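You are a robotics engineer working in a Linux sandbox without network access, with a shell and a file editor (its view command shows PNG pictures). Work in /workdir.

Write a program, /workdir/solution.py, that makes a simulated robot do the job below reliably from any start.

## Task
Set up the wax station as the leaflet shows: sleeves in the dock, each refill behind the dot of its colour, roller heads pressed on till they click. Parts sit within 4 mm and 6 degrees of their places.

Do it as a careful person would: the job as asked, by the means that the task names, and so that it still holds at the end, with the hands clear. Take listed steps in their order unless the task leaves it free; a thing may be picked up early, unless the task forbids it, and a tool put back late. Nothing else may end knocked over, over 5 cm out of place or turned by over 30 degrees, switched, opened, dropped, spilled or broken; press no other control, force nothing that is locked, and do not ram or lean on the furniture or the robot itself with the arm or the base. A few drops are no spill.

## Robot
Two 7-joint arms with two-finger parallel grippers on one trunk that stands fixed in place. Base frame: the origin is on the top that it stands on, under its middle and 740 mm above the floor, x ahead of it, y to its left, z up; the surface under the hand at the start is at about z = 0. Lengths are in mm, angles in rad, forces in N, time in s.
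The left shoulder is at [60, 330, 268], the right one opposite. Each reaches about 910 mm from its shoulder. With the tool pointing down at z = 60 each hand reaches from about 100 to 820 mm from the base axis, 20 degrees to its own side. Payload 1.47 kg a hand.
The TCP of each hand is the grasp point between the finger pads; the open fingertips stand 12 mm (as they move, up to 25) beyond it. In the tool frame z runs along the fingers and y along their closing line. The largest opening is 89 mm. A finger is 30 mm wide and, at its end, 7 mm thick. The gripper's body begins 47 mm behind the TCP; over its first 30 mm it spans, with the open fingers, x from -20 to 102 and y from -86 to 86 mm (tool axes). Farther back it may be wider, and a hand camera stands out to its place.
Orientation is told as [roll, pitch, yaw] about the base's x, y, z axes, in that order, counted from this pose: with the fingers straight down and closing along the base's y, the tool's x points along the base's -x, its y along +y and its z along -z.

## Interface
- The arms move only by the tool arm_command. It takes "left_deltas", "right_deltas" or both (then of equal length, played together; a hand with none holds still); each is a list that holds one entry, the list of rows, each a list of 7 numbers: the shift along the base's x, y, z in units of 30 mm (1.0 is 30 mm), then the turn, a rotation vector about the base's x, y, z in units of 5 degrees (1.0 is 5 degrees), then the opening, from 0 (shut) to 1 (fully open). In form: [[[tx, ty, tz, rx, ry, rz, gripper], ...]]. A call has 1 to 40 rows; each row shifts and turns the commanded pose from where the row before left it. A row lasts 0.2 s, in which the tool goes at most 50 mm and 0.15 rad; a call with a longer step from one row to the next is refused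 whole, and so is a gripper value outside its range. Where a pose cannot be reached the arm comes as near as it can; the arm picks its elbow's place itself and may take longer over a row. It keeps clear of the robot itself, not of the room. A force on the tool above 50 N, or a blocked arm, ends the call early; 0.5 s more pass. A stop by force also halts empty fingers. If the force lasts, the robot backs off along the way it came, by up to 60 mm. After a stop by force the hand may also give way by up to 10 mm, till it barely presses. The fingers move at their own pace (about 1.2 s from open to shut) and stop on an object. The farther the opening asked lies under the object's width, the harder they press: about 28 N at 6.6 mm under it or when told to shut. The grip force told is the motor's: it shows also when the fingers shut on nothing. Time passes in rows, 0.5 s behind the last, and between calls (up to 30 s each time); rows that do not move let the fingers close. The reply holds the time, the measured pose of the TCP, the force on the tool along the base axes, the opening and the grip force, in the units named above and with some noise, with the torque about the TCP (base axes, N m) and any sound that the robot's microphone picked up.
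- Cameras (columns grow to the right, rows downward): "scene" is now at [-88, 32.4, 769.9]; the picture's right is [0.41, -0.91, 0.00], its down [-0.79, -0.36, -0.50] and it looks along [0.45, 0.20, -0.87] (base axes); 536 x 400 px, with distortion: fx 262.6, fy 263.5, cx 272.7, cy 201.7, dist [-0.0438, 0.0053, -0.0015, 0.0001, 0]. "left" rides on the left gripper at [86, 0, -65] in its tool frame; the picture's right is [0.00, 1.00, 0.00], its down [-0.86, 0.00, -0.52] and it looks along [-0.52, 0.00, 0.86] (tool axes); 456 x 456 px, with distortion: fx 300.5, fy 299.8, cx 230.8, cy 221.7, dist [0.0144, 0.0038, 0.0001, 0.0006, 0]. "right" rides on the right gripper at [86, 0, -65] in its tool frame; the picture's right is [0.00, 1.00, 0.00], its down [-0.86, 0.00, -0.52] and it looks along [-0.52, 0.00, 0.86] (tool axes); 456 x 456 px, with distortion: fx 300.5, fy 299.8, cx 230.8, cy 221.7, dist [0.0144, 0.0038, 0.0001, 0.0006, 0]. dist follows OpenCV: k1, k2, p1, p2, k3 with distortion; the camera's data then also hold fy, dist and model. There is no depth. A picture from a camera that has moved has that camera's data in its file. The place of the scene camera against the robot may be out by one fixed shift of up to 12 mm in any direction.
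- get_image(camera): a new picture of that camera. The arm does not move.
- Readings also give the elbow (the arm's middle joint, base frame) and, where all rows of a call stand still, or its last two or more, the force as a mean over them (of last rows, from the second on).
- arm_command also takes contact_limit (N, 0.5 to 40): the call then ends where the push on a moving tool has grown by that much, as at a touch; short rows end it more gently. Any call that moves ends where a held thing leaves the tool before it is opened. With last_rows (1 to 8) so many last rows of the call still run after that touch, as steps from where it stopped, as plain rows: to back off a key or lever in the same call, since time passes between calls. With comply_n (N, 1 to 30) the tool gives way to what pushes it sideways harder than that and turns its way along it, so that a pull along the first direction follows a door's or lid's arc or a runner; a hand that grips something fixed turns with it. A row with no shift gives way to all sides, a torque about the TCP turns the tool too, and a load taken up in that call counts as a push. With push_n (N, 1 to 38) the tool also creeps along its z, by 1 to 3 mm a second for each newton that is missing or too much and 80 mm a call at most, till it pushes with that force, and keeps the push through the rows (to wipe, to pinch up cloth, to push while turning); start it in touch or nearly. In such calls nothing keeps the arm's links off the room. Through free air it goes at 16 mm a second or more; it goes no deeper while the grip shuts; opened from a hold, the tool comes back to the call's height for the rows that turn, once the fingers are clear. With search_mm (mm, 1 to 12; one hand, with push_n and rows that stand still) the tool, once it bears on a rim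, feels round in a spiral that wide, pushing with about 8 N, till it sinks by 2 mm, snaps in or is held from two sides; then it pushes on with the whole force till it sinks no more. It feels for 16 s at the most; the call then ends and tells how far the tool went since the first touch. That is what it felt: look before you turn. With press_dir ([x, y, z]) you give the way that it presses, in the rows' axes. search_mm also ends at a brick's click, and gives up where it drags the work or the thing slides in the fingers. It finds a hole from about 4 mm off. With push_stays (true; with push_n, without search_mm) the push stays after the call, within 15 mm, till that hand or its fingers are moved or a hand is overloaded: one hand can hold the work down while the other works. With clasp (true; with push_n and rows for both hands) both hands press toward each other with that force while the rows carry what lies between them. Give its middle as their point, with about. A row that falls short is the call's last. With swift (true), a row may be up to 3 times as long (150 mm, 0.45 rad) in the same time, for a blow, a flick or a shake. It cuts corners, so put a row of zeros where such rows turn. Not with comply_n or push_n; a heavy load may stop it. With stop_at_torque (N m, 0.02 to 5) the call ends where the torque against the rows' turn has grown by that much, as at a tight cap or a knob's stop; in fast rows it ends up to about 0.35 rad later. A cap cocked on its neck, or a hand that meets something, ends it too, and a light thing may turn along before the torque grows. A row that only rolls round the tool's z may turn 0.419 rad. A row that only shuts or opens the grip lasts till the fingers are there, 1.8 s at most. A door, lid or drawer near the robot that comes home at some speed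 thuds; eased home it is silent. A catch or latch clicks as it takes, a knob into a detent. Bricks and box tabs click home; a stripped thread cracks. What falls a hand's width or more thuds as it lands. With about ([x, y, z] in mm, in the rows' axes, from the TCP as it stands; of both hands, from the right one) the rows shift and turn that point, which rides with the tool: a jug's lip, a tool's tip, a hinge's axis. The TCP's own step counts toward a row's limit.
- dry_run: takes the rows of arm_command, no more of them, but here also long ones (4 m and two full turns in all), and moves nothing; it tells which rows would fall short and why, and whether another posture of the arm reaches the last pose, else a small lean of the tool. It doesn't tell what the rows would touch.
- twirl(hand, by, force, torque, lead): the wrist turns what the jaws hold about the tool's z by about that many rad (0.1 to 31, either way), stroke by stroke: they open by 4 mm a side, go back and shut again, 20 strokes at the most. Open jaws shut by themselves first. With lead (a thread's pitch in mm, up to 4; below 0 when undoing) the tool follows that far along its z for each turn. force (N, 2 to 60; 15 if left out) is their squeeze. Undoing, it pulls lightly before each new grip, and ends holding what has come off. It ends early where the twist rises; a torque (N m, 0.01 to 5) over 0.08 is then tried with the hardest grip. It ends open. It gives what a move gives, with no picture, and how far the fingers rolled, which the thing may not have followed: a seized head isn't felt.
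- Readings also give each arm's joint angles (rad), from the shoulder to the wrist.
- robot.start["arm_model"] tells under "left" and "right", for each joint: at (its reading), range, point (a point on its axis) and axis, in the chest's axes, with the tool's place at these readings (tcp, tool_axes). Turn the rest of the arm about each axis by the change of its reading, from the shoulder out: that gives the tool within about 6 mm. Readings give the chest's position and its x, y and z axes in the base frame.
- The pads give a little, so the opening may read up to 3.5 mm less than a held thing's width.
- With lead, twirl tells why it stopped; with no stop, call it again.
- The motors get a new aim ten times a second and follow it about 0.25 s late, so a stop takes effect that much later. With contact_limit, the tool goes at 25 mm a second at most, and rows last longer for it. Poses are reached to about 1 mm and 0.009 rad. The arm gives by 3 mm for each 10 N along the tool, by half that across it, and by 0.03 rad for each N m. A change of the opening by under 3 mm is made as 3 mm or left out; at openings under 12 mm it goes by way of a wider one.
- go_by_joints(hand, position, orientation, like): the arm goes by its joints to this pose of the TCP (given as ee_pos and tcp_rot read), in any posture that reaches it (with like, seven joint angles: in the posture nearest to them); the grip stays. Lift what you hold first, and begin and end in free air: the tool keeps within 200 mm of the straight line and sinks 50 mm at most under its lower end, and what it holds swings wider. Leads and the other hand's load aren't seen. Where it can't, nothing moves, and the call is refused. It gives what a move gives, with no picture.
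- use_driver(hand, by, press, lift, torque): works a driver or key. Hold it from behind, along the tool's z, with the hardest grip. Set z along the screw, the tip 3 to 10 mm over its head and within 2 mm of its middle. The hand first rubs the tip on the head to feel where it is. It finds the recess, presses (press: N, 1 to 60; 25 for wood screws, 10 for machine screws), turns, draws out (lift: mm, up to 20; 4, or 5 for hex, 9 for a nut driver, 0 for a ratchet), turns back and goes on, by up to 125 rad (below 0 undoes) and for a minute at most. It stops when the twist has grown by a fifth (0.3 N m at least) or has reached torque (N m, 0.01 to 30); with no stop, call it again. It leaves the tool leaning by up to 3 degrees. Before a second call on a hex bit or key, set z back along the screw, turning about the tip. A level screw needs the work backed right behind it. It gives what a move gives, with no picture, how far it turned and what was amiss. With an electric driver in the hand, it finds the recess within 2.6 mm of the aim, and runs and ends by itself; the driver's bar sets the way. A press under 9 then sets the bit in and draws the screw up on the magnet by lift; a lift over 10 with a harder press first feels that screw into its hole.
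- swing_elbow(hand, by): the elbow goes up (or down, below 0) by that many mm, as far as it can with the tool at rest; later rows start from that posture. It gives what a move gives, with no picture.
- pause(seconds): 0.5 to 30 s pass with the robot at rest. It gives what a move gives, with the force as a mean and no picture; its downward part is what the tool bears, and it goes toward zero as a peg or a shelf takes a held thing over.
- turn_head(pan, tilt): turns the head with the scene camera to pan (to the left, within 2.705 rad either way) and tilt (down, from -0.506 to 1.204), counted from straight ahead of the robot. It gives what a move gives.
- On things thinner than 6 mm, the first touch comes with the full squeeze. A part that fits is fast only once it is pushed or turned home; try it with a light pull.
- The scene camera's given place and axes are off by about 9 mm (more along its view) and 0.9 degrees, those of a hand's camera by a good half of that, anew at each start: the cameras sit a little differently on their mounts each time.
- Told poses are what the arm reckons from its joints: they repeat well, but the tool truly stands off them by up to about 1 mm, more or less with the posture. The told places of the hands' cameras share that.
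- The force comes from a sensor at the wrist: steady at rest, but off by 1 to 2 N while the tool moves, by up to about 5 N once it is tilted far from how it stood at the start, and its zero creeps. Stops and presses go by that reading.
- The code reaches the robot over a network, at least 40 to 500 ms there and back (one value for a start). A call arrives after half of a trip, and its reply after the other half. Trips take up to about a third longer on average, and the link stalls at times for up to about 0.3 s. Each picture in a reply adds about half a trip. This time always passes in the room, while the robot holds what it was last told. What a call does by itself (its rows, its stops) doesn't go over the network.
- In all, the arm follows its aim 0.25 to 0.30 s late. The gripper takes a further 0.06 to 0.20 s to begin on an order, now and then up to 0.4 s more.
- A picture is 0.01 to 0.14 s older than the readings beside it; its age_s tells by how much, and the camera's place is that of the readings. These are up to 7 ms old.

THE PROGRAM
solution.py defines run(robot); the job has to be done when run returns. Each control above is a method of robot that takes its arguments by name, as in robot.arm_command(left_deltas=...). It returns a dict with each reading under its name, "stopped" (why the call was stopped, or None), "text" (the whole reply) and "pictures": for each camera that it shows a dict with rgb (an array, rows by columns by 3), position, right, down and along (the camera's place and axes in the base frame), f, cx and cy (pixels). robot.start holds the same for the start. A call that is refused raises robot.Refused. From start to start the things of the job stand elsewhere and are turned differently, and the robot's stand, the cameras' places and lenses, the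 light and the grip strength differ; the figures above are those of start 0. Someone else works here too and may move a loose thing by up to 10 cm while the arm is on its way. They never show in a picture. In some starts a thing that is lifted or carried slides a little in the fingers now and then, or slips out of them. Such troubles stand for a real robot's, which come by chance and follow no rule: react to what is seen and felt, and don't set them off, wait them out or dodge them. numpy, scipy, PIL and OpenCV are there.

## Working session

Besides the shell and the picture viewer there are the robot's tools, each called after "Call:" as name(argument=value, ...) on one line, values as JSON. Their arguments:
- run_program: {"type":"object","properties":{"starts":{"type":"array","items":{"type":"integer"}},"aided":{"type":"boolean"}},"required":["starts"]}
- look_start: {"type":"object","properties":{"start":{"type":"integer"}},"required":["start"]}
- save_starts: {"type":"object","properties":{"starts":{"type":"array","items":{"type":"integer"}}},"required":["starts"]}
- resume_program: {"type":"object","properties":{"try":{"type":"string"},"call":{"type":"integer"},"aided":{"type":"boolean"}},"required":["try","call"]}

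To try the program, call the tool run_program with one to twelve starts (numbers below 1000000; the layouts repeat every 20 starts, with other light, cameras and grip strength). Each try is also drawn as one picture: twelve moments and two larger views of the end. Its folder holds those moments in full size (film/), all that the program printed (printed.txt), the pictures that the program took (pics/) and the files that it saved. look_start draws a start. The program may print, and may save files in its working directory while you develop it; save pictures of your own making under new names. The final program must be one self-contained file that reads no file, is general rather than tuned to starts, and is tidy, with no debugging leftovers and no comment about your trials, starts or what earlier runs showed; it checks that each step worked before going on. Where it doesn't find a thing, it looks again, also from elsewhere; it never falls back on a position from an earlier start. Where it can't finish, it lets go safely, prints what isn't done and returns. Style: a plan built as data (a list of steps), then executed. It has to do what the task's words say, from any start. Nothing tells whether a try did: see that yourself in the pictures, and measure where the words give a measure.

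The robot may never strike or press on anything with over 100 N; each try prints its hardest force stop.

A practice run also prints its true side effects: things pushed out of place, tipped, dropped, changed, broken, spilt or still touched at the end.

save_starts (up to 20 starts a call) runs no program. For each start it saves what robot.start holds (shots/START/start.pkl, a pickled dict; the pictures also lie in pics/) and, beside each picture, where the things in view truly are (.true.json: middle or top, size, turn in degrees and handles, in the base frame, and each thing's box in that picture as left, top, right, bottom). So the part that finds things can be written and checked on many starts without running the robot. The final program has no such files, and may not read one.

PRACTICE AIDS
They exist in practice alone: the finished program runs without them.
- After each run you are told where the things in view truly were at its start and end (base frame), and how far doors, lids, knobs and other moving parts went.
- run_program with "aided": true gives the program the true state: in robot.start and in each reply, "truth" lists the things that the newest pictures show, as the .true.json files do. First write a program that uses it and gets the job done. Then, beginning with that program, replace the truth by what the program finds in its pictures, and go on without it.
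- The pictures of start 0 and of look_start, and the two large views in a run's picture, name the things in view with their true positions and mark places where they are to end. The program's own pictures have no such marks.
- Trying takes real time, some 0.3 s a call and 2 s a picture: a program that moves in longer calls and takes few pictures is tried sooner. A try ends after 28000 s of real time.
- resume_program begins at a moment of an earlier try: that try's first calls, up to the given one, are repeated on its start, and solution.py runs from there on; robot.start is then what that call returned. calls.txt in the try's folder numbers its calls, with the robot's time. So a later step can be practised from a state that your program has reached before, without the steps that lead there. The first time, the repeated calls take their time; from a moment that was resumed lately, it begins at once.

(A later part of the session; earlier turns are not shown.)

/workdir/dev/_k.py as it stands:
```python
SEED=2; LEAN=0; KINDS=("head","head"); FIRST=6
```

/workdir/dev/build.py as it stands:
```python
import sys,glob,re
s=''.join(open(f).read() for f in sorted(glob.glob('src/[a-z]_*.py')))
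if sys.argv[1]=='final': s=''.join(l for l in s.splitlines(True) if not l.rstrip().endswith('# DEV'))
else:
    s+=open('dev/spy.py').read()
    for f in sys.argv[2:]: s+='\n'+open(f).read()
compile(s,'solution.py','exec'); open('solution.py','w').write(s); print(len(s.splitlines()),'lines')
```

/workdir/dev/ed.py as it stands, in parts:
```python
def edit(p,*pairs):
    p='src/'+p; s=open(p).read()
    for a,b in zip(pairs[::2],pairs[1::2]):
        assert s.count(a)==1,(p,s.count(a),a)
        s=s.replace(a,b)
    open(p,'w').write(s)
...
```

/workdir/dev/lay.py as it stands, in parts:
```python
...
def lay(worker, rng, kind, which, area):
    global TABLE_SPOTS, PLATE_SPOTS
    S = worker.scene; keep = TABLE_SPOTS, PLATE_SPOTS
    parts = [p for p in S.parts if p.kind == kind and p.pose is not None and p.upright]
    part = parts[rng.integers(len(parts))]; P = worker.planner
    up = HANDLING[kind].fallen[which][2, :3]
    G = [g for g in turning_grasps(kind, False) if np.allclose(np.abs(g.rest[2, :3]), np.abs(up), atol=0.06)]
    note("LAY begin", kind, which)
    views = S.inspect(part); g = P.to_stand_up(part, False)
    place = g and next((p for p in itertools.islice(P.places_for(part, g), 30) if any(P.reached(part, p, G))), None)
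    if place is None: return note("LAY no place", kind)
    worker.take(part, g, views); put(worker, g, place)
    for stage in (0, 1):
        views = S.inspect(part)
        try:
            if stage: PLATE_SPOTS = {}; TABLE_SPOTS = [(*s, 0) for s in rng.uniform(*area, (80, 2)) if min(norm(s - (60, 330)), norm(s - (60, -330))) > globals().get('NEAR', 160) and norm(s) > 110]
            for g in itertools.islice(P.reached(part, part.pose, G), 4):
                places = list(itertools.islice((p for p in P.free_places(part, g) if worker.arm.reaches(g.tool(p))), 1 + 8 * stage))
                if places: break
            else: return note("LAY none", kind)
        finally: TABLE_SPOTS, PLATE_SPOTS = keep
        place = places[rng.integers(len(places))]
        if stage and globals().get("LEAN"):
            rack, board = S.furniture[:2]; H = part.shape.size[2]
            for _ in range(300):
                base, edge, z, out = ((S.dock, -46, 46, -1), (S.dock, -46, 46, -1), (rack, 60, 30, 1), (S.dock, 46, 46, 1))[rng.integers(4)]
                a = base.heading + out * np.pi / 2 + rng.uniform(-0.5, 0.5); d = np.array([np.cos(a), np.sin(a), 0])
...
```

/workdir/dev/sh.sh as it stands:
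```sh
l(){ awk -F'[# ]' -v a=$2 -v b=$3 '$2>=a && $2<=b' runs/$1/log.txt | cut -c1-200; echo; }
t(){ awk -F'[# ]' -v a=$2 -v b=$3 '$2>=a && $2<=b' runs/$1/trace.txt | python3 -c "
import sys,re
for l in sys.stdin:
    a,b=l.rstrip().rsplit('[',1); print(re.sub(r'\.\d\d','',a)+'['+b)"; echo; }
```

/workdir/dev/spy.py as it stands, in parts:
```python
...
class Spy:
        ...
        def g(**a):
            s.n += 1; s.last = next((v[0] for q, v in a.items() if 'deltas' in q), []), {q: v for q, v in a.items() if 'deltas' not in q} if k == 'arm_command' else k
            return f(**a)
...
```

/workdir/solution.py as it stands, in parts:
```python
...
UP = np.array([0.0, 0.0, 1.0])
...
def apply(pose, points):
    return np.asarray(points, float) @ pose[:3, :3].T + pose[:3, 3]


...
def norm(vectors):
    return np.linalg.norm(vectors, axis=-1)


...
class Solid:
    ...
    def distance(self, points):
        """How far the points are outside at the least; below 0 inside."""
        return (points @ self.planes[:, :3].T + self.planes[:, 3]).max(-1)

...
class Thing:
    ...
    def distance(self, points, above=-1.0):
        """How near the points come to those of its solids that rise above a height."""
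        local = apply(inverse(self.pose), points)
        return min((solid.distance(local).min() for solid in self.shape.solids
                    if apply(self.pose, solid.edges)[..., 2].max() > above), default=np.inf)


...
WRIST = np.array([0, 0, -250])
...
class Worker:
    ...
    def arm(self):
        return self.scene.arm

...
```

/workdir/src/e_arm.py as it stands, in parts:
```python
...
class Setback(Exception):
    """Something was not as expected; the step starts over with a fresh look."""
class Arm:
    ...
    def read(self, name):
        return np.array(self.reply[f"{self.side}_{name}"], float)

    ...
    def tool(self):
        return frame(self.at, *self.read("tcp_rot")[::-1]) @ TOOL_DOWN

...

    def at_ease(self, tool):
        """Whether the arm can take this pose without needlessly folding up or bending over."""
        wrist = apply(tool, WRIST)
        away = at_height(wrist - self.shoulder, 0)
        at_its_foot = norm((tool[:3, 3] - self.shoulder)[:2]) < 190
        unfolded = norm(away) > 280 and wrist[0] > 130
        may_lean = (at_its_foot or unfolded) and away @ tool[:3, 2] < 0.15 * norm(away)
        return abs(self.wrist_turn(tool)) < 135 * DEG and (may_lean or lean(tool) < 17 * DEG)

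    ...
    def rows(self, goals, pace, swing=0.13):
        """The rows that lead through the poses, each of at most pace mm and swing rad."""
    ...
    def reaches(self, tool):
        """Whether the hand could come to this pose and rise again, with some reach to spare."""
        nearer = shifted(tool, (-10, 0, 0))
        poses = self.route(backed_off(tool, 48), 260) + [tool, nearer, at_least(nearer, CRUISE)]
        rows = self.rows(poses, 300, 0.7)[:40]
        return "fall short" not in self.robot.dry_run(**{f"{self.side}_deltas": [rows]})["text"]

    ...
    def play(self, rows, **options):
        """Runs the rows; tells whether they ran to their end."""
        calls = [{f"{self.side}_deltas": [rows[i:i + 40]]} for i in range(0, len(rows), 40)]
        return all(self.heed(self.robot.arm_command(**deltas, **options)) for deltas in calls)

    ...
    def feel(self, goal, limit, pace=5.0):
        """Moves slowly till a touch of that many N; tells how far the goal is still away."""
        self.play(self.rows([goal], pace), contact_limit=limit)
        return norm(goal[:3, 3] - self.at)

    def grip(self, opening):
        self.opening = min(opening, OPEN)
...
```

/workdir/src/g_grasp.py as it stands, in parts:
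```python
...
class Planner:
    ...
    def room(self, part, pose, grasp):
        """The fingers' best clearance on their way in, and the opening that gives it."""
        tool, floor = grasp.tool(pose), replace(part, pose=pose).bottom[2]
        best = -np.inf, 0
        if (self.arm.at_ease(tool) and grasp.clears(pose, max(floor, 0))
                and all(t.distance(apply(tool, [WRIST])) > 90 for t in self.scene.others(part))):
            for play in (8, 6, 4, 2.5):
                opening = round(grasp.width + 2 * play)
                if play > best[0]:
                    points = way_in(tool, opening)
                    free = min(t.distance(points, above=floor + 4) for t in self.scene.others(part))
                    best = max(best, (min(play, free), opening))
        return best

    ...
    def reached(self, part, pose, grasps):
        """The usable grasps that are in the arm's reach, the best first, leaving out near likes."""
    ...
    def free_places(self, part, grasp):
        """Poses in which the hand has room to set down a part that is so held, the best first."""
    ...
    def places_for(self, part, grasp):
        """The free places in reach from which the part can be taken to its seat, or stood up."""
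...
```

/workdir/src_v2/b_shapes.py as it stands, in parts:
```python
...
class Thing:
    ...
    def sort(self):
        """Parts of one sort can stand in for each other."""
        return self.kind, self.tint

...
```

```bash
cd /workdir && cat dev/t22.py; python3 - <<'E'
exec(open('dev/ed.py').read())
edit('src/e_arm.py','''    def at_ease(self, tool):''','''    def forearm(self, tool):
        """About where the wrist, and the forearm's bulge beside it, are in this pose."""
        wrist = apply(tool, WRIST)
        aside = np.cross(tool[:3, 2], self.shoulder + UP * 300 - wrist)
        return [wrist, wrist + (60 * aside + 76 * np.cross(aside, tool[:3, 2])) / norm(aside)]

    def at_ease(self, tool):''',
'''        self.play(self.rows([goal], pace), contact_limit=limit)
''','''        self.play(self.rows([goal], pace), contact_limit=limit)
        if "leant on" in self.reply["text"]:
            raise Setback("the arm touched something")
''')
edit('src/g_grasp.py','t.distance(apply(tool, [WRIST])) > 90','t.distance(self.arm.forearm(tool)) > 90')
E
cat dev/ed.py; git diff --stat 2>/dev/null; python3 dev/build.py final; awk 'length>100' solution.py
```

```text
exec(open('dev/lib.py').read()); exec(open('dev/spy.py').read()); exec(open('dev/_layouts.py').read())
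class R: start=pickle.load(open('shots/0/start.pkl','rb'))
def model(arm,tool):
    for t in (tool,at_least(backed_off(tool,48),CRUISE)):
        w=apply(t,WRIST)-arm.shoulder
        if norm(w[:2])>np.sqrt(max(632**2-w[2]**2,0))+72-15: return False
    P=apply(tool,hand_points(60))
    return norm(P[:,:2]-[60,-330*arm.mirror]).min()>110 and norm(P[:,:2]-[60,330*arm.mirror]).min()>70 and norm(P[:,:2]).min()>55
def mk(side='left'):
    arm=Arm(R,side); arm.reaches=lambda t:model(arm,t); return Scene(arm)
if __name__=='__main__':
  for s in map(int,sys.argv[1:]):
    out=[]
    for stage in (2,4,8):
        S=mk(); part=scene_from(S,LAYOUTS[s],stage); P=Planner(S)
        g=min(turning_grasps(part.kind,True),key=lambda g:abs(tool_angles(g.tool(g.rest))[1]-55*DEG)+abs(g.rest[2,2]-(.866 if part.kind=='head' else 1))+(g.width<45)+g.cost/1e3)
        out.append(len(list(P.places_for(part,g))))
    print(s,out,flush=True)
def edit(p,*pairs):
    p='src/'+p; s=open(p).read()
    for a,b in zip(pairs[::2],pairs[1::2]):
        assert s.count(a)==1,(p,s.count(a),a)
        s=s.replace(a,b)
    open(p,'w').write(s)
def between(p,a,b,new):
    p='src/'+p; s=open(p).read(); assert s.count(a)==1,(p,s.count(a),a)
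    i=s.index(a); j=s.index(b,i+len(a)) if b else len(s)
    open(p,'w').write(s[:i]+new+s[j:])
1528 linesTraceback (most recent call last):
  File "<stdin>", line 2, in <module>
  File "<string>", line 2, in edit
FileNotFoundError: [Errno 2] No such file or directory: 'src/src/e_arm.py'
```

```bash
cd /workdir && python3 dev/t22.py 16 17 18 19 0 3 5 2>&1 | tr '\n' ';'; echo; python3 - <<'E'
exec(open('dev/ed.py').read())
edit('e_arm.py','''    def at_ease(self, tool):''','''    def forearm(self, tool):
        """About where the wrist, and the forearm's bulge beside it, are in this pose."""
        wrist = apply(tool, WRIST)
        aside = np.cross(tool[:3, 2], self.shoulder + UP * 300 - wrist)
        return [wrist, wrist + (60 * aside + 76 * np.cross(aside, tool[:3, 2])) / norm(aside)]

    def at_ease(self, tool):''',
'''        self.play(self.rows([goal], pace), contact_limit=limit)
''','''        self.play(self.rows([goal], pace), contact_limit=limit)
        if "leant on" in self.reply["text"]:
            raise Setback("the arm touched something")
''')
edit('g_grasp.py','t.distance(apply(tool, [WRIST])) > 90','t.distance(self.arm.forearm(tool)) > 90')
E
python3 dev/build.py final; awk 'length>100' solution.py; head -20 dev/lib.py; time python3 dev/t22.py 16 17 18 19 0 3 5 2>&1 | tr '\n' ';'
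```

```text
16 [17, 25, 12];17 [10, 12, 4];18 [19, 19, 14];19 [38, 34, 19];0 [43, 44, 31];3 [40, 43, 30];5 [56, 46, 29];
1536 lines
import sys,pickle,glob,time; sys.path.insert(0,'dev')
from data import *
for f in sorted(glob.glob('src/[a-z]_*.py')): exec(compile(open(f).read(),f,'exec'))
C=pickle.load(open('dev/cal.pkl','rb'))
def mount_of(run):
    q=C[run]; m=frame(q[3:6]); m[:3,:3]=Rotation.from_rotvec(q[6:9]).as_matrix(); return m
def cam(m):
    c=Camera(); c.mount=m; return c
def toolof(m): return frame(m['pos'],*m['rot'][::-1])@np.diag([-1.,1,-1,1])
def mkview(run,m):
    v=View(m['pic'],cam(mount_of(run)),[(s,toolof(m)) for s in finger_solids(round(m['gap']))]); v.tool=toolof(m); return v
class TT:
    def __init__(s,t):
        n=t['name']; s.t=t; s.name=n
        s.kind='rack' if 'refill board' in n else 'board' if 'board' in n else 'dock' if 'dock' in n else 'sleeve' if 'sleeve' in n else 'refill' if 'refill' in n else 'head' if 'head' in n else 'leaflet'
        s.shape=SHAPES.get(s.kind); s.pose=frame(np.array(t['centre'])-[0,0,t['size'][2]/2],t['yaw']*DEG)
def truths(m): return [t for t in map(TT,m['truth']) if t.kind]
def draw(view,shape,pose,others=(),size=400,pad=25,text=''):
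    e=edge_pieces(shape,pose,view.eye); e=view.project(e[view.sees(e.mean(1),others)])
    if not len(e): return np.zeros((size,size,3),np.uint8)
16 [17, 25, 11];17 [10, 12, 4];18 [19, 17, 12];19 [39, 34, 16];0 [44, 44, 25];3 [41, 43, 20];5 [56, 46, 31];
real	1m47.202s
user	3m4.850s
sys	0m22.941s
```

```bash
cd /workdir && echo 'SEED=3; LEAN=0; KINDS=("head","head"); FIRST=6; ASKEW=1; NEAR=115; AREA=((40,-260),(170,260))' > dev/_k.py; python3 dev/build.py dev dev/_k.py dev/lay.py && python3 -c "import solution" && echo ok
```

```text
1691 lines
ok
```

Call:
run_program(starts=[140,143,145,141,153,149], aided=true)

```text
start 140: the program ran to its end; ended at 594 s after 435 calls; force stops 0; side effects: none; picture: runs/043_start140/film.png
truly, at the start (base frame, mm): wax heater dock middle [366.0, 193.0, 23.0], turned -73.0 degrees; heater sleeve middle [307.0, 586.0, 56.0], turned -101.0 degrees; honey wax refill middle [360.0, -90.0, 66.0], turned -90.0 degrees; heater sleeve middle [304.0, 477.0, 56.0], turned -95.0 degrees; aloe wax refill middle [360.0, -162.0, 66.0], turned -90.0 degrees; heater sleeve middle [320.0, 382.0, 56.0], turned -90.0 degrees; berry wax refill middle [360.0, -18.0, 66.0], turned -90.0 degrees; roller head middle [280.0, -10.0, 21.0], turned -90.0 degrees; roller head middle [280.0, -90.0, 21.0], turned -90.0 degrees; roller head middle [280.0, -170.0, 21.0], turned -90.0 degrees; wax refill board middle [320.0, -90.0, 15.0], turned -90.0 degrees; wax station leaflet middle [572.0, 220.0, 133.0], turned -93.0 degrees; heater sleeve board middle [320.0, 470.0, 3.0], turned -90.0 degrees
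truly, at the end (base frame, mm): wax heater dock middle [366.0, 193.0, 23.0], turned -73.0 degrees; heater sleeve middle [374.0, 195.0, 68.0], turned 107.0 degrees; honey wax refill middle [352.0, 269.0, 88.0], turned -73.0 degrees; heater sleeve middle [397.0, 121.0, 68.0], turned -73.0 degrees; aloe wax refill middle [375.0, 195.0, 88.0], turned -73.0 degrees; heater sleeve middle [351.0, 270.0, 68.0], turned -73.0 degrees; berry wax refill middle [398.0, 120.0, 88.0], turned -73.0 degrees; roller head middle [352.0, 269.0, 153.0], turned -73.0 degrees; roller head middle [375.0, 195.0, 153.0], turned -74.0 degrees; roller head middle [398.0, 120.0, 153.0], turned -74.0 degrees; heater sleeve board middle [320.0, 470.0, 3.0], turned -90.0 degrees

start 143: the program ran to its end; ended at 558 s after 434 calls; force stops 0; side effects: none; picture: runs/043_start143/film.png
truly, at the start (base frame, mm): wax heater dock middle [335.0, 175.0, 23.0], turned -79.0 degrees; heater sleeve middle [306.0, 563.0, 56.0], turned 151.0 degrees; honey wax refill middle [369.0, -100.0, 66.0], turned -85.0 degrees; heater sleeve middle [320.0, 470.0, 56.0], turned -90.0 degrees; aloe wax refill middle [375.0, -172.0, 66.0], turned -85.0 degrees; heater sleeve middle [317.0, 369.0, 56.0], turned 11.0 degrees; berry wax refill middle [363.0, -29.0, 66.0], turned -85.0 degrees; roller head middle [282.0, -28.0, 21.0], turned -85.0 degrees; roller head middle [289.0, -107.0, 21.0], turned -85.0 degrees; roller head middle [296.0, -187.0, 21.0], turned -85.0 degrees; wax station leaflet middle [558.0, 188.0, 133.0], turned -91.0 degrees; wax refill board middle [329.0, -104.0, 15.0], turned -85.0 degrees; heater sleeve board middle [320.0, 470.0, 3.0], turned -90.0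 degrees
truly, at the end (base frame, mm): wax heater dock middle [336.0, 175.0, 23.0], turned -79.0 degrees; heater sleeve middle [343.0, 177.0, 68.0], turned 101.0 degrees; honey wax refill middle [329.0, 254.0, 88.0], turned -79.0 degrees; heater sleeve middle [359.0, 100.0, 68.0], turned -79.0 degrees; aloe wax refill middle [342.0, 178.0, 88.0], turned -79.0 degrees; heater sleeve middle [329.0, 254.0, 68.0], turned -79.0 degrees; berry wax refill middle [358.0, 100.0, 88.0], turned -79.0 degrees; roller head middle [329.0, 254.0, 154.0], turned -79.0 degrees; roller head middle [342.0, 178.0, 153.0], turned -78.0 degrees; roller head middle [358.0, 100.0, 153.0], turned -79.0 degrees; heater sleeve board middle [320.0, 470.0, 3.0], turned -90.0 degrees

start 145: the program ran to its end; ended at 1075 s after 543 calls; force stops 0; side effects: none; picture: runs/043_start145/film.png
truly, at the start (base frame, mm): wax heater dock middle [398.0, 134.0, 23.0], turned -92.0 degrees; heater sleeve middle [320.0, 508.0, 56.0], turned -90.0 degrees; honey wax refill middle [360.0, -140.0, 66.0], turned -90.0 degrees; heater sleeve middle [320.0, 420.0, 56.0], turned -90.0 degrees; aloe wax refill middle [360.0, -212.0, 66.0], turned -90.0 degrees; heater sleeve middle [320.0, 332.0, 56.0], turned -90.0 degrees; berry wax refill middle [360.0, -68.0, 66.0], turned -90.0 degrees; roller head middle [280.0, -60.0, 21.0], turned -90.0 degrees; roller head middle [280.0, -140.0, 21.0], turned -90.0 degrees; roller head middle [280.0, -220.0, 21.0], turned -90.0 degrees; wax station leaflet middle [573.0, 173.0, 133.0], turned -89.0 degrees; wax refill board middle [320.0, -140.0, 15.0], turned -90.0 degrees
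truly, at the end (base frame, mm): wax heater dock middle [398.0, 134.0, 23.0], turned -92.0 degrees; heater sleeve middle [404.0, 55.0, 68.0], turned 88.0 degrees; honey wax refill middle [409.0, 210.0, 88.0], turned -92.0 degrees; heater sleeve middle [407.0, 133.0, 68.0], turned -92.0 degrees; aloe wax refill middle [408.0, 133.0, 88.0], turned -92.0 degrees; heater sleeve middle [410.0, 211.0, 68.0], turned -92.0 degrees; berry wax refill middle [405.0, 56.0, 88.0], turned -92.0 degrees; roller head middle [409.0, 210.0, 153.0], turned -92.0 degrees; roller head middle [405.0, 56.0, 153.0], turned 88.0 degrees; roller head middle [408.0, 133.0, 153.0], turned 88.0 degrees; heater sleeve board middle [320.0, 420.0, 3.0], turned -90.0 degrees
Setback with the head in bay 3: it slipped out of the fingers.

start 141: the program ran to its end; ended at 835 s after 527 calls; force stops 0; side effects: none; picture: runs/043_start141/film.png
truly, at the start (base frame, mm): wax heater dock middle [383.0, 78.0, 23.0], turned -101.0 degrees; heater sleeve middle [320.0, 458.0, 56.0], turned -90.0 degrees; honey wax refill middle [364.0, -201.0, 66.0], turned -90.0 degrees; heater sleeve middle [325.0, 361.0, 56.0], turned -147.0 degrees; aloe wax refill middle [365.0, -273.0, 66.0], turned -90.0 degrees; heater sleeve middle [320.0, 282.0, 56.0], turned -90.0 degrees; berry wax refill middle [364.0, -129.0, 66.0], turned -90.0 degrees; roller head middle [284.0, -122.0, 21.0], turned -90.0 degrees; roller head middle [274.0, -197.0, 21.0], turned -172.0 degrees; roller head middle [291.0, -259.0, 21.0], turned -116.0 degrees; wax station leaflet middle [588.0, 74.0, 133.0], turned -91.0 degrees; wax refill board middle [324.0, -202.0, 15.0], turned -90.0 degrees
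truly, at the end (base frame, mm): wax heater dock middle [383.0, 78.0, 23.0], turned -101.0 degrees; heater sleeve middle [377.0, 0.0, 68.0], turned -101.0 degrees; honey wax refill middle [406.0, 154.0, 88.0], turned -101.0 degrees; heater sleeve middle [391.0, 77.0, 68.0], turned 79.0 degrees; aloe wax refill middle [392.0, 77.0, 88.0], turned -101.0 degrees; heater sleeve middle [406.0, 153.0, 68.0], turned -101.0 degrees; berry wax refill middle [378.0, 1.0, 88.0], turned -101.0 degrees; roller head middle [406.0, 154.0, 153.0], turned -101.0 degrees; roller head middle [392.0, 77.0, 153.0], turned -101.0 degrees; roller head middle [378.0, 1.0, 153.0], turned -101.0 degrees; heater sleeve board middle [320.0, 370.0, 3.0], turned -90.0 degrees

start 153: the program ran to its end; ended at 693 s after 460 calls; force stops 0; side effects: none; picture: runs/043_start153/film.png
truly, at the start (base frame, mm): wax heater dock middle [322.0, 139.0, 23.0], turned -96.0 degrees; heater sleeve middle [320.0, 508.0, 56.0], turned -90.0 degrees; honey wax refill middle [360.0, -140.0, 66.0], turned -90.0 degrees; heater sleeve middle [320.0, 420.0, 56.0], turned -90.0 degrees; aloe wax refill middle [360.0, -212.0, 66.0], turned -90.0 degrees; heater sleeve middle [320.0, 332.0, 56.0], turned -90.0 degrees; berry wax refill middle [360.0, -68.0, 66.0], turned -90.0 degrees; roller head middle [280.0, -60.0, 21.0], turned -90.0 degrees; roller head middle [295.0, -142.0, 21.0], turned -78.0 degrees; roller head middle [280.0, -220.0, 21.0], turned -90.0 degrees; wax station leaflet middle [588.0, 165.0, 133.0], turned -92.0 degrees; wax refill board middle [320.0, -140.0, 15.0], turned -90.0 degrees; heater sleeve board middle [320.0, 420.0, 3.0], turned -90.0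 degrees
truly, at the end (base frame, mm): wax heater dock middle [322.0, 139.0, 23.0], turned -96.0 degrees; heater sleeve middle [323.0, 61.0, 68.0], turned -96.0 degrees; honey wax refill middle [339.0, 217.0, 88.0], turned -96.0 degrees; heater sleeve middle [331.0, 139.0, 68.0], turned -96.0 degrees; aloe wax refill middle [331.0, 139.0, 88.0], turned -96.0 degrees; heater sleeve middle [339.0, 216.0, 68.0], turned -96.0 degrees; berry wax refill middle [323.0, 62.0, 88.0], turned -96.0 degrees; roller head middle [339.0, 217.0, 153.0], turned -97.0 degrees; roller head middle [323.0, 62.0, 153.0], turned -96.0 degrees; roller head middle [331.0, 139.0, 153.0], turned -96.0 degrees; heater sleeve board middle [320.0, 420.0, 3.0], turned -90.0 degrees
Setback with the head in bay 3: the head is no longer where it was.

start 149: the program ran to its end; ended at 707 s after 465 calls; force stops 0; side effects: none; picture: runs/043_start149/film.png
truly, at the start (base frame, mm): wax heater dock middle [331.0, 192.0, 23.0], turned -96.0 degrees; heater sleeve middle [316.0, 562.0, 56.0], turned -88.0 degrees; honey wax refill middle [360.0, -90.0, 66.0], turned -90.0 degrees; heater sleeve middle [302.0, 484.0, 56.0], turned 170.0 degrees; aloe wax refill middle [360.0, -162.0, 66.0], turned -90.0 degrees; heater sleeve middle [323.0, 386.0, 56.0], turned -88.0 degrees; berry wax refill middle [360.0, -18.0, 66.0], turned -90.0 degrees; roller head middle [280.0, -10.0, 21.0], turned -90.0 degrees; roller head middle [280.0, -90.0, 21.0], turned -90.0 degrees; roller head middle [280.0, -170.0, 21.0], turned -90.0 degrees; wax refill board middle [320.0, -90.0, 15.0], turned -90.0 degrees; wax station leaflet middle [543.0, 267.0, 133.0], turned -97.0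 degrees; heater sleeve board middle [320.0, 474.0, 3.0], turned -88.0 degrees
truly, at the end (base frame, mm): wax heater dock middle [331.0, 192.0, 23.0], turned -96.0 degrees; heater sleeve middle [331.0, 114.0, 68.0], turned -97.0 degrees; honey wax refill middle [348.0, 268.0, 88.0], turned -96.0 degrees; heater sleeve middle [348.0, 269.0, 68.0], turned 84.0 degrees; aloe wax refill middle [339.0, 193.0, 88.0], turned -96.0 degrees; heater sleeve middle [339.0, 192.0, 68.0], turned -96.0 degrees; berry wax refill middle [330.0, 115.0, 88.0], turned -96.0 degrees; roller head middle [348.0, 268.0, 153.0], turned -96.0 degrees; roller head middle [330.0, 115.0, 153.0], turned -97.0 degrees; roller head middle [339.0, 193.0, 153.0], turned -96.0 degrees; heater sleeve board middle [320.0, 474.0, 3.0], turned -88.0 degrees
Setback with the refill in bay 1: it slipped out of the fingers.
```

```bash
cd /workdir && python3 dev/sum.py 043 | grep -E "^043|^    "
```

```text
043_start140
    #250 LAY no place head
    #317 LAY no place head
043_start141
    #247 LAY no place head
    #338 LAY done head <152 -8 25 y-91 t90>
    #438 STANDUP left head <153 -9 26 y-66 t90> 40 True [90 0 0]
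    #449 SETDOWN <212 -13 25 y-62 t90> [89 0 -0] [118 278 555]
    #462 STANDUP left head <214 -12 25 y-69 t90> 25 False [63 40 -0]
    #487 SETDOWN <221 -5 11 y100 t25> [99 -24 0] [158 211 521]
043_start143
    #247 LAY no place head
    #314 LAY no place head
043_start145
    #197 LAY SETBACK the head is no longer where it was
    #304 LAY done head <171 -41 25 y100 t90>
    #400 STANDUP left head <171 -41 25 y-45 t90> 40 True [75 0 0]
    #410 SETBACK head in bay 3 it slipped out of the fingers
    #443 STANDUP left head <216 33 18 y-103 t112> 51 False [166 1 -0]
    #454 SETDOWN <183 -12 17 y150 t110> [60 0 -0] [-23 224 534]
    #467 STANDUP left head <184 -11 18 y150 t113> 51 False [-119 -37 -0]
    #493 SETDOWN <194 -44 4 y-30 t25> [59 49 -0] [47 175 523]
043_start149
    #118 SETBACK refill in bay 1 it slipped out of the fingers
    #276 LAY no place head
    #343 LAY no place head
043_start153
    #250 LAY no place head
    #317 LAY no place head
    #405 SETBACK head in bay 3 the head is no longer where it was
    #456 UNWIND [260 130 360] [2 0 -2 2 0 1 -2]
```

```bash
cd /workdir && python3 - <<'E'
s=open('dev/lay.py').read()
a="    place = g and next((p for p in itertools.islice(P.places_for(part, g), 30) if any(P.reached(part, p, G))), None)\n"
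assert a in s
s=s.replace(a,"""    F = list(itertools.islice(P.free_places(part, g), 200)) if g else []; rng.shuffle(F)
    place = next((p for p in F if any(P.reached(part, p, G)) and worker.arm.reaches(g.tool(p))), None)
""")
a="""                places = list(itertools.islice((p for p in P.free_places(part, g) if worker.arm.reaches(g.tool(p))), 1 + 8 * stage))
"""
assert a in s
s=s.replace(a,"""                F = list(itertools.islice(P.free_places(part, g), 400 if stage else 30))
                if stage and globals().get("NEAR"): F.sort(key=lambda p: min(norm(p[:2, 3] - (60, 330)) - 30, norm(p[:2, 3] - (60, -330)), norm(p[:2, 3]) + 30) + rng.uniform(0, 30))
                places = list(itertools.islice((p for p in F if worker.arm.reaches(g.tool(p))), 1 + 2 * stage))
""")
open('dev/lay.py','w').write(s)
E
echo 'SEED=4; LEAN=0; KINDS=("head","head"); FIRST=6; ASKEW=1; NEAR=105; AREA=((20,-260),(190,300))' > dev/_k.py; python3 dev/build.py dev dev/_k.py dev/lay.py && python3 -c "import solution" && echo ok
```

```text
1694 lines
ok
```

Call:
run_program(starts=[140,143,142,144,153,149], aided=true)

```text
start 140: the program ran to its end; ended at 695 s after 377 calls; force stops 0; side effects: none; picture: runs/044_start140/film.png
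truly, at the start (base frame, mm): wax heater dock middle [366.0, 193.0, 23.0], turned -73.0 degrees; heater sleeve middle [307.0, 586.0, 56.0], turned -101.0 degrees; honey wax refill middle [360.0, -90.0, 66.0], turned -90.0 degrees; heater sleeve middle [304.0, 477.0, 56.0], turned -95.0 degrees; aloe wax refill middle [360.0, -162.0, 66.0], turned -90.0 degrees; heater sleeve middle [320.0, 382.0, 56.0], turned -90.0 degrees; berry wax refill middle [360.0, -18.0, 66.0], turned -90.0 degrees; roller head middle [280.0, -10.0, 21.0], turned -90.0 degrees; roller head middle [280.0, -90.0, 21.0], turned -90.0 degrees; roller head middle [280.0, -170.0, 21.0], turned -90.0 degrees; wax refill board middle [320.0, -90.0, 15.0], turned -90.0 degrees; wax station leaflet middle [572.0, 220.0, 133.0], turned -93.0 degrees; heater sleeve board middle [320.0, 470.0, 3.0], turned -90.0 degrees
truly, at the end (base frame, mm): wax heater dock middle [366.0, 193.0, 23.0], turned -73.0 degrees; heater sleeve middle [374.0, 197.0, 68.0], turned 107.0 degrees; honey wax refill middle [352.0, 269.0, 88.0], turned -73.0 degrees; heater sleeve middle [397.0, 121.0, 68.0], turned -73.0 degrees; aloe wax refill middle [374.0, 197.0, 88.0], turned -73.0 degrees; heater sleeve middle [351.0, 270.0, 68.0], turned -73.0 degrees; berry wax refill middle [397.0, 121.0, 88.0], turned -73.0 degrees; roller head middle [398.0, 121.0, 153.0], turned -73.0 degrees; roller head middle [352.0, 269.0, 153.0], turned -72.0 degrees; roller head middle [374.0, 197.0, 153.0], turned -73.0 degrees; heater sleeve board middle [320.0, 470.0, 3.0], turned -90.0 degrees

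start 143: the program ran to its end; ended at 1091 s after 693 calls; force stops 0; side effects: none; picture: runs/044_start143/film.png
truly, at the start (base frame, mm): wax heater dock middle [335.0, 175.0, 23.0], turned -79.0 degrees; heater sleeve middle [306.0, 563.0, 56.0], turned 151.0 degrees; honey wax refill middle [369.0, -100.0, 66.0], turned -85.0 degrees; heater sleeve middle [320.0, 470.0, 56.0], turned -90.0 degrees; aloe wax refill middle [375.0, -172.0, 66.0], turned -85.0 degrees; heater sleeve middle [317.0, 369.0, 56.0], turned 11.0 degrees; berry wax refill middle [363.0, -29.0, 66.0], turned -85.0 degrees; roller head middle [282.0, -28.0, 21.0], turned -85.0 degrees; roller head middle [289.0, -107.0, 21.0], turned -85.0 degrees; roller head middle [296.0, -187.0, 21.0], turned -85.0 degrees; wax station leaflet middle [558.0, 188.0, 133.0], turned -91.0 degrees; wax refill board middle [329.0, -104.0, 15.0], turned -85.0 degrees; heater sleeve board middle [320.0, 470.0, 3.0], turned -90.0 degrees
truly, at the end (base frame, mm): wax heater dock middle [336.0, 175.0, 23.0], turned -79.0 degrees; heater sleeve middle [344.0, 178.0, 68.0], turned 101.0 degrees; honey wax refill middle [330.0, 253.0, 88.0], turned -79.0 degrees; heater sleeve middle [359.0, 101.0, 68.0], turned -79.0 degrees; aloe wax refill middle [343.0, 178.0, 88.0], turned -79.0 degrees; heater sleeve middle [329.0, 253.0, 68.0], turned -79.0 degrees; berry wax refill middle [359.0, 102.0, 88.0], turned -79.0 degrees; roller head middle [330.0, 253.0, 153.0], turned -78.0 degrees; roller head middle [343.0, 178.0, 153.0], turned 101.0 degrees; roller head middle [359.0, 102.0, 153.0], turned 101.0 degrees; heater sleeve board middle [320.0, 470.0, 3.0], turned -90.0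 degrees

start 142: the program ran to its end; ended at 742 s after 379 calls; force stops 0; side effects: none; picture: runs/044_start142/film.png
truly, at the start (base frame, mm): wax heater dock middle [349.0, 135.0, 23.0], turned -91.0 degrees; heater sleeve middle [308.0, 540.0, 56.0], turned 38.0 degrees; honey wax refill middle [360.0, -140.0, 66.0], turned -90.0 degrees; heater sleeve middle [320.0, 420.0, 56.0], turned -90.0 degrees; aloe wax refill middle [360.0, -212.0, 66.0], turned -90.0 degrees; heater sleeve middle [320.0, 332.0, 56.0], turned -90.0 degrees; berry wax refill middle [360.0, -68.0, 66.0], turned -90.0 degrees; roller head middle [280.0, -60.0, 21.0], turned -90.0 degrees; roller head middle [280.0, -140.0, 21.0], turned -90.0 degrees; roller head middle [298.0, -235.0, 21.0], turned 76.0 degrees; wax station leaflet middle [582.0, 129.0, 133.0], turned -92.0 degrees; wax refill board middle [320.0, -140.0, 15.0], turned -90.0 degrees; heater sleeve board middle [320.0, 420.0, 3.0], turned -90.0 degrees
truly, at the end (base frame, mm): wax heater dock middle [349.0, 135.0, 23.0], turned -92.0 degrees; heater sleeve middle [360.0, 212.0, 68.0], turned -92.0 degrees; honey wax refill middle [360.0, 211.0, 88.0], turned -92.0 degrees; heater sleeve middle [356.0, 56.0, 68.0], turned -91.0 degrees; aloe wax refill middle [357.0, 135.0, 88.0], turned -92.0 degrees; heater sleeve middle [358.0, 135.0, 68.0], turned -92.0 degrees; berry wax refill middle [356.0, 55.0, 88.0], turned -91.0 degrees; roller head middle [356.0, 55.0, 153.0], turned -92.0 degrees; roller head middle [360.0, 211.0, 153.0], turned -92.0 degrees; roller head middle [357.0, 135.0, 153.0], turned 89.0 degrees; heater sleeve board middle [320.0, 420.0, 3.0], turned -90.0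 degrees
Setback with the head in bay 3: it slipped out of the fingers.

start 144: the program ran to its end; ended at 626 s after 321 calls; force stops 0; side effects: none; picture: runs/044_start144/film.png
truly, at the start (base frame, mm): wax heater dock middle [383.0, 184.0, 23.0], turned -95.0 degrees; heater sleeve middle [295.0, 554.0, 56.0], turned -76.0 degrees; honey wax refill middle [360.0, -90.0, 66.0], turned -90.0 degrees; heater sleeve middle [326.0, 484.0, 56.0], turned 12.0 degrees; aloe wax refill middle [360.0, -162.0, 66.0], turned -90.0 degrees; heater sleeve middle [337.0, 383.0, 56.0], turned -76.0 degrees; berry wax refill middle [360.0, -18.0, 66.0], turned -90.0 degrees; roller head middle [280.0, -10.0, 21.0], turned -90.0 degrees; roller head middle [280.0, -90.0, 21.0], turned -90.0 degrees; roller head middle [280.0, -170.0, 21.0], turned -90.0 degrees; wax refill board middle [320.0, -90.0, 15.0], turned -90.0 degrees; wax station leaflet middle [567.0, 144.0, 133.0], turned -89.0 degrees
truly, at the end (base frame, mm): wax heater dock middle [383.0, 184.0, 23.0], turned -95.0 degrees; heater sleeve middle [384.0, 106.0, 68.0], turned -94.0 degrees; honey wax refill middle [398.0, 262.0, 88.0], turned -94.0 degrees; heater sleeve middle [391.0, 184.0, 68.0], turned -95.0 degrees; aloe wax refill middle [391.0, 185.0, 88.0], turned -95.0 degrees; heater sleeve middle [398.0, 262.0, 68.0], turned -95.0 degrees; berry wax refill middle [383.0, 107.0, 88.0], turned -94.0 degrees; roller head middle [398.0, 262.0, 153.0], turned -95.0 degrees; roller head middle [391.0, 185.0, 153.0], turned -95.0 degrees; roller head middle [384.0, 107.0, 153.0], turned -95.0 degrees; heater sleeve board middle [316.0, 469.0, 3.0], turned -76.0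 degrees

start 153: the program ran to its end; ended at 632 s after 316 calls; force stops 0; side effects: none; picture: runs/044_start153/film.png
truly, at the start (base frame, mm): wax heater dock middle [322.0, 139.0, 23.0], turned -96.0 degrees; heater sleeve middle [320.0, 508.0, 56.0], turned -90.0 degrees; honey wax refill middle [360.0, -140.0, 66.0], turned -90.0 degrees; heater sleeve middle [320.0, 420.0, 56.0], turned -90.0 degrees; aloe wax refill middle [360.0, -212.0, 66.0], turned -90.0 degrees; heater sleeve middle [320.0, 332.0, 56.0], turned -90.0 degrees; berry wax refill middle [360.0, -68.0, 66.0], turned -90.0 degrees; roller head middle [280.0, -60.0, 21.0], turned -90.0 degrees; roller head middle [295.0, -142.0, 21.0], turned -78.0 degrees; roller head middle [280.0, -220.0, 21.0], turned -90.0 degrees; wax station leaflet middle [588.0, 165.0, 133.0], turned -92.0 degrees; wax refill board middle [320.0, -140.0, 15.0], turned -90.0 degrees; heater sleeve board middle [320.0, 420.0, 3.0], turned -90.0 degrees
truly, at the end (base frame, mm): wax heater dock middle [322.0, 139.0, 23.0], turned -96.0 degrees; heater sleeve middle [323.0, 61.0, 68.0], turned -96.0 degrees; honey wax refill middle [339.0, 215.0, 88.0], turned -96.0 degrees; heater sleeve middle [331.0, 139.0, 68.0], turned -96.0 degrees; aloe wax refill middle [330.0, 140.0, 88.0], turned -96.0 degrees; heater sleeve middle [339.0, 216.0, 68.0], turned -96.0 degrees; berry wax refill middle [323.0, 61.0, 88.0], turned -96.0 degrees; roller head middle [339.0, 215.0, 153.0], turned -96.0 degrees; roller head middle [324.0, 61.0, 153.0], turned -96.0 degrees; roller head middle [330.0, 140.0, 153.0], turned -96.0 degrees; heater sleeve board middle [320.0, 420.0, 3.0], turned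 -90.0 degrees

start 149: the program ran to its end; ended at 736 s after 358 calls; force stops 0; side effects: none; picture: runs/044_start149/film.png
truly, at the start (base frame, mm): wax heater dock middle [331.0, 192.0, 23.0], turned -96.0 degrees; heater sleeve middle [316.0, 562.0, 56.0], turned -88.0 degrees; honey wax refill middle [360.0, -90.0, 66.0], turned -90.0 degrees; heater sleeve middle [302.0, 484.0, 56.0], turned 170.0 degrees; aloe wax refill middle [360.0, -162.0, 66.0], turned -90.0 degrees; heater sleeve middle [323.0, 386.0, 56.0], turned -88.0 degrees; berry wax refill middle [360.0, -18.0, 66.0], turned -90.0 degrees; roller head middle [280.0, -10.0, 21.0], turned -90.0 degrees; roller head middle [280.0, -90.0, 21.0], turned -90.0 degrees; roller head middle [280.0, -170.0, 21.0], turned -90.0 degrees; wax refill board middle [320.0, -90.0, 15.0], turned -90.0 degrees; wax station leaflet middle [543.0, 267.0, 133.0], turned -97.0 degrees; heater sleeve board middle [320.0, 474.0, 3.0], turned -88.0 degrees
truly, at the end (base frame, mm): wax heater dock middle [331.0, 192.0, 23.0], turned -96.0 degrees; heater sleeve middle [331.0, 113.0, 68.0], turned -96.0 degrees; honey wax refill middle [348.0, 268.0, 88.0], turned -96.0 degrees; heater sleeve middle [348.0, 268.0, 68.0], turned 84.0 degrees; aloe wax refill middle [338.0, 192.0, 88.0], turned -96.0 degrees; heater sleeve middle [339.0, 192.0, 68.0], turned -96.0 degrees; berry wax refill middle [330.0, 113.0, 88.0], turned -96.0 degrees; roller head middle [348.0, 268.0, 153.0], turned -96.0 degrees; roller head middle [338.0, 192.0, 153.0], turned -96.0 degrees; roller head middle [330.0, 113.0, 153.0], turned -96.0 degrees; heater sleeve board middle [320.0, 474.0, 3.0],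 turned -88.0 degrees
Setback with the sleeve in bay 1: it slipped out of the fingers.
```

```bash
cd /workdir && python3 dev/sum.py 044 | grep -E "^044|^    "
```

```text
044_start140
    #188 LAY no place head
    #229 LAY SETBACK the fingers did not get the head right
044_start142
    #193 LAY SETBACK the head is no longer where it was
    #214 LAY no place head
    #312 SETBACK head in bay 3 it slipped out of the fingers
    #331 STANDUP left head <340 -7 -0 y-176 t0> 51 False [93 -20 0]
    #342 SETDOWN <219 1 -1 y-150 t0> [119 -19 0] [73 187 529]
044_start143
    #299 LAY done head <102 25 25 y60 t90>
    #429 LAY done head <123 167 25 y0 t90>
    #486 STANDUP left head <124 168 25 y-148 t91> 40 True [60 0 0]
    #497 SETDOWN <179 -9 24 y-114 t90> [99 -0 0] [237 338 506]
    #500 UNWIND [259 130 360] [2 -1 -0 2 -0 1 0]
    #512 STANDUP left head <178 -11 26 y-128 t91> 25 False [-141 -25 0]
    #530 SETDOWN <279 -26 17 y0 t30> [179 35 -0] [154 250 539]
    #594 STANDUP left head <103 24 26 y-84 t90> 40 True [-0 0 -0]
    #606 SETDOWN <204 -0 25 y34 t90> [119 0 -0] [85 274 559]
    #623 STANDUP left head <206 -0 25 y-68 t90> 25 False [1 -15 -0]
    #645 SETDOWN <197 -149 10 y-180 t25> [-0 50 -0] [202 136 442]
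044_start144
    #189 LAY no place head
    #196 LAY no place head
044_start149
    #40 SETBACK sleeve in bay 1 it slipped out of the fingers
    #216 LAY SETBACK the head is no longer where it was
    #237 LAY no place head
044_start153
    #188 LAY no place head
    #195 LAY no place head
    #312 UNWIND [260 129 359] [2 0 -2 2 0 1 -2]
```

```bash
cd /workdir && . dev/sh.sh; l 044_start140 205 250; l 044_start143 480 500
```

```text
#205   gripped head 24.80 0.45 0.75
#214   singly [0.72 0.79]
#214   near head <190.5 -100.9 -0.7 y-179.8 t0>(err 0.5 0.0 -0.7 y0.2) 0.75
#214   lean head <190.3 -101.1 -0.6 y-179.7 t1>(err 0.5 0.0 -0.6 y0.3) 0.76 0.02
#224   hover head <191.0 -101.3 -0.9 y-179.7 t0>(err 1.0 -0.3 -0.9 y0.3) 0.72
#224   grasp head <190.6 -101.0 -1.0 y179.9 t0>(err 0.6 -0.1 -1.0 y-0.1) 25 41 14.05 [6.02 0.00 36.99]
#228   gripped head 24.80 2.02 0.18
#229 LAY SETBACK the fingers did not get the head right

#483   singly [0.63 0.73 0.72 0.59]
#483   near head <124.6 168.8 25.5 y-149.5 t91>(err -0.4 0.7 -0.7 y30.5) 0.60
#483 found head <124.6 168.8 25.5 y-148.4 t91>(err -0.4 0.7 -0.6 y31.6) 0.60
#483   lean head <124.5 168.8 25.6 y-147.4 t91>(err -0.5 0.7 -0.6 y32.6) 0.68 0.00
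#486   STANDUP left head <124.6 168.8 25.5 y-148.4 t91>(err -0.4 0.7 -0.6 y31.6) 40 True [60.00 0.00 0.00]
#488   hover head <125.1 170.0 23.3 y-148.2 t91>(err 0.1 2.1 -2.8 y31.8) 0.64
#488   grasp head <124.5 168.9 25.1 y-148.6 t91>(err -0.5 0.8 -1.0 y31.4) 40 56 5.42 [5.23 9.11 12.69]
#492   gripped head 33.60 0.11 0.44
#497   SETDOWN <179.3 -9.5 24.7 y-114.6 t90> [99.58 -0.11 0.00] [237.10 338.90 506.90]
#500   UNWIND [259.00 130.20 360.20] [2.15 -1.09 -0.67 2.17 -0.61 1.88 0.17]
```

```bash
cd /workdir && sed -i 's/p.pose is not None and p.upright\]/p.pose is not None and p.upright and not p.seated]/' dev/lay.py && echo 'SEED=5; LEAN=0; KINDS=("sleeve","refill"); FIRST=2; ASKEW=1; NEAR=135; AREA=((40,-260),(200,300))' > dev/_k.py; python3 dev/build.py dev dev/_k.py dev/lay.py && python3 -c "import solution" && echo ok
```

```text
1694 lines
ok
```

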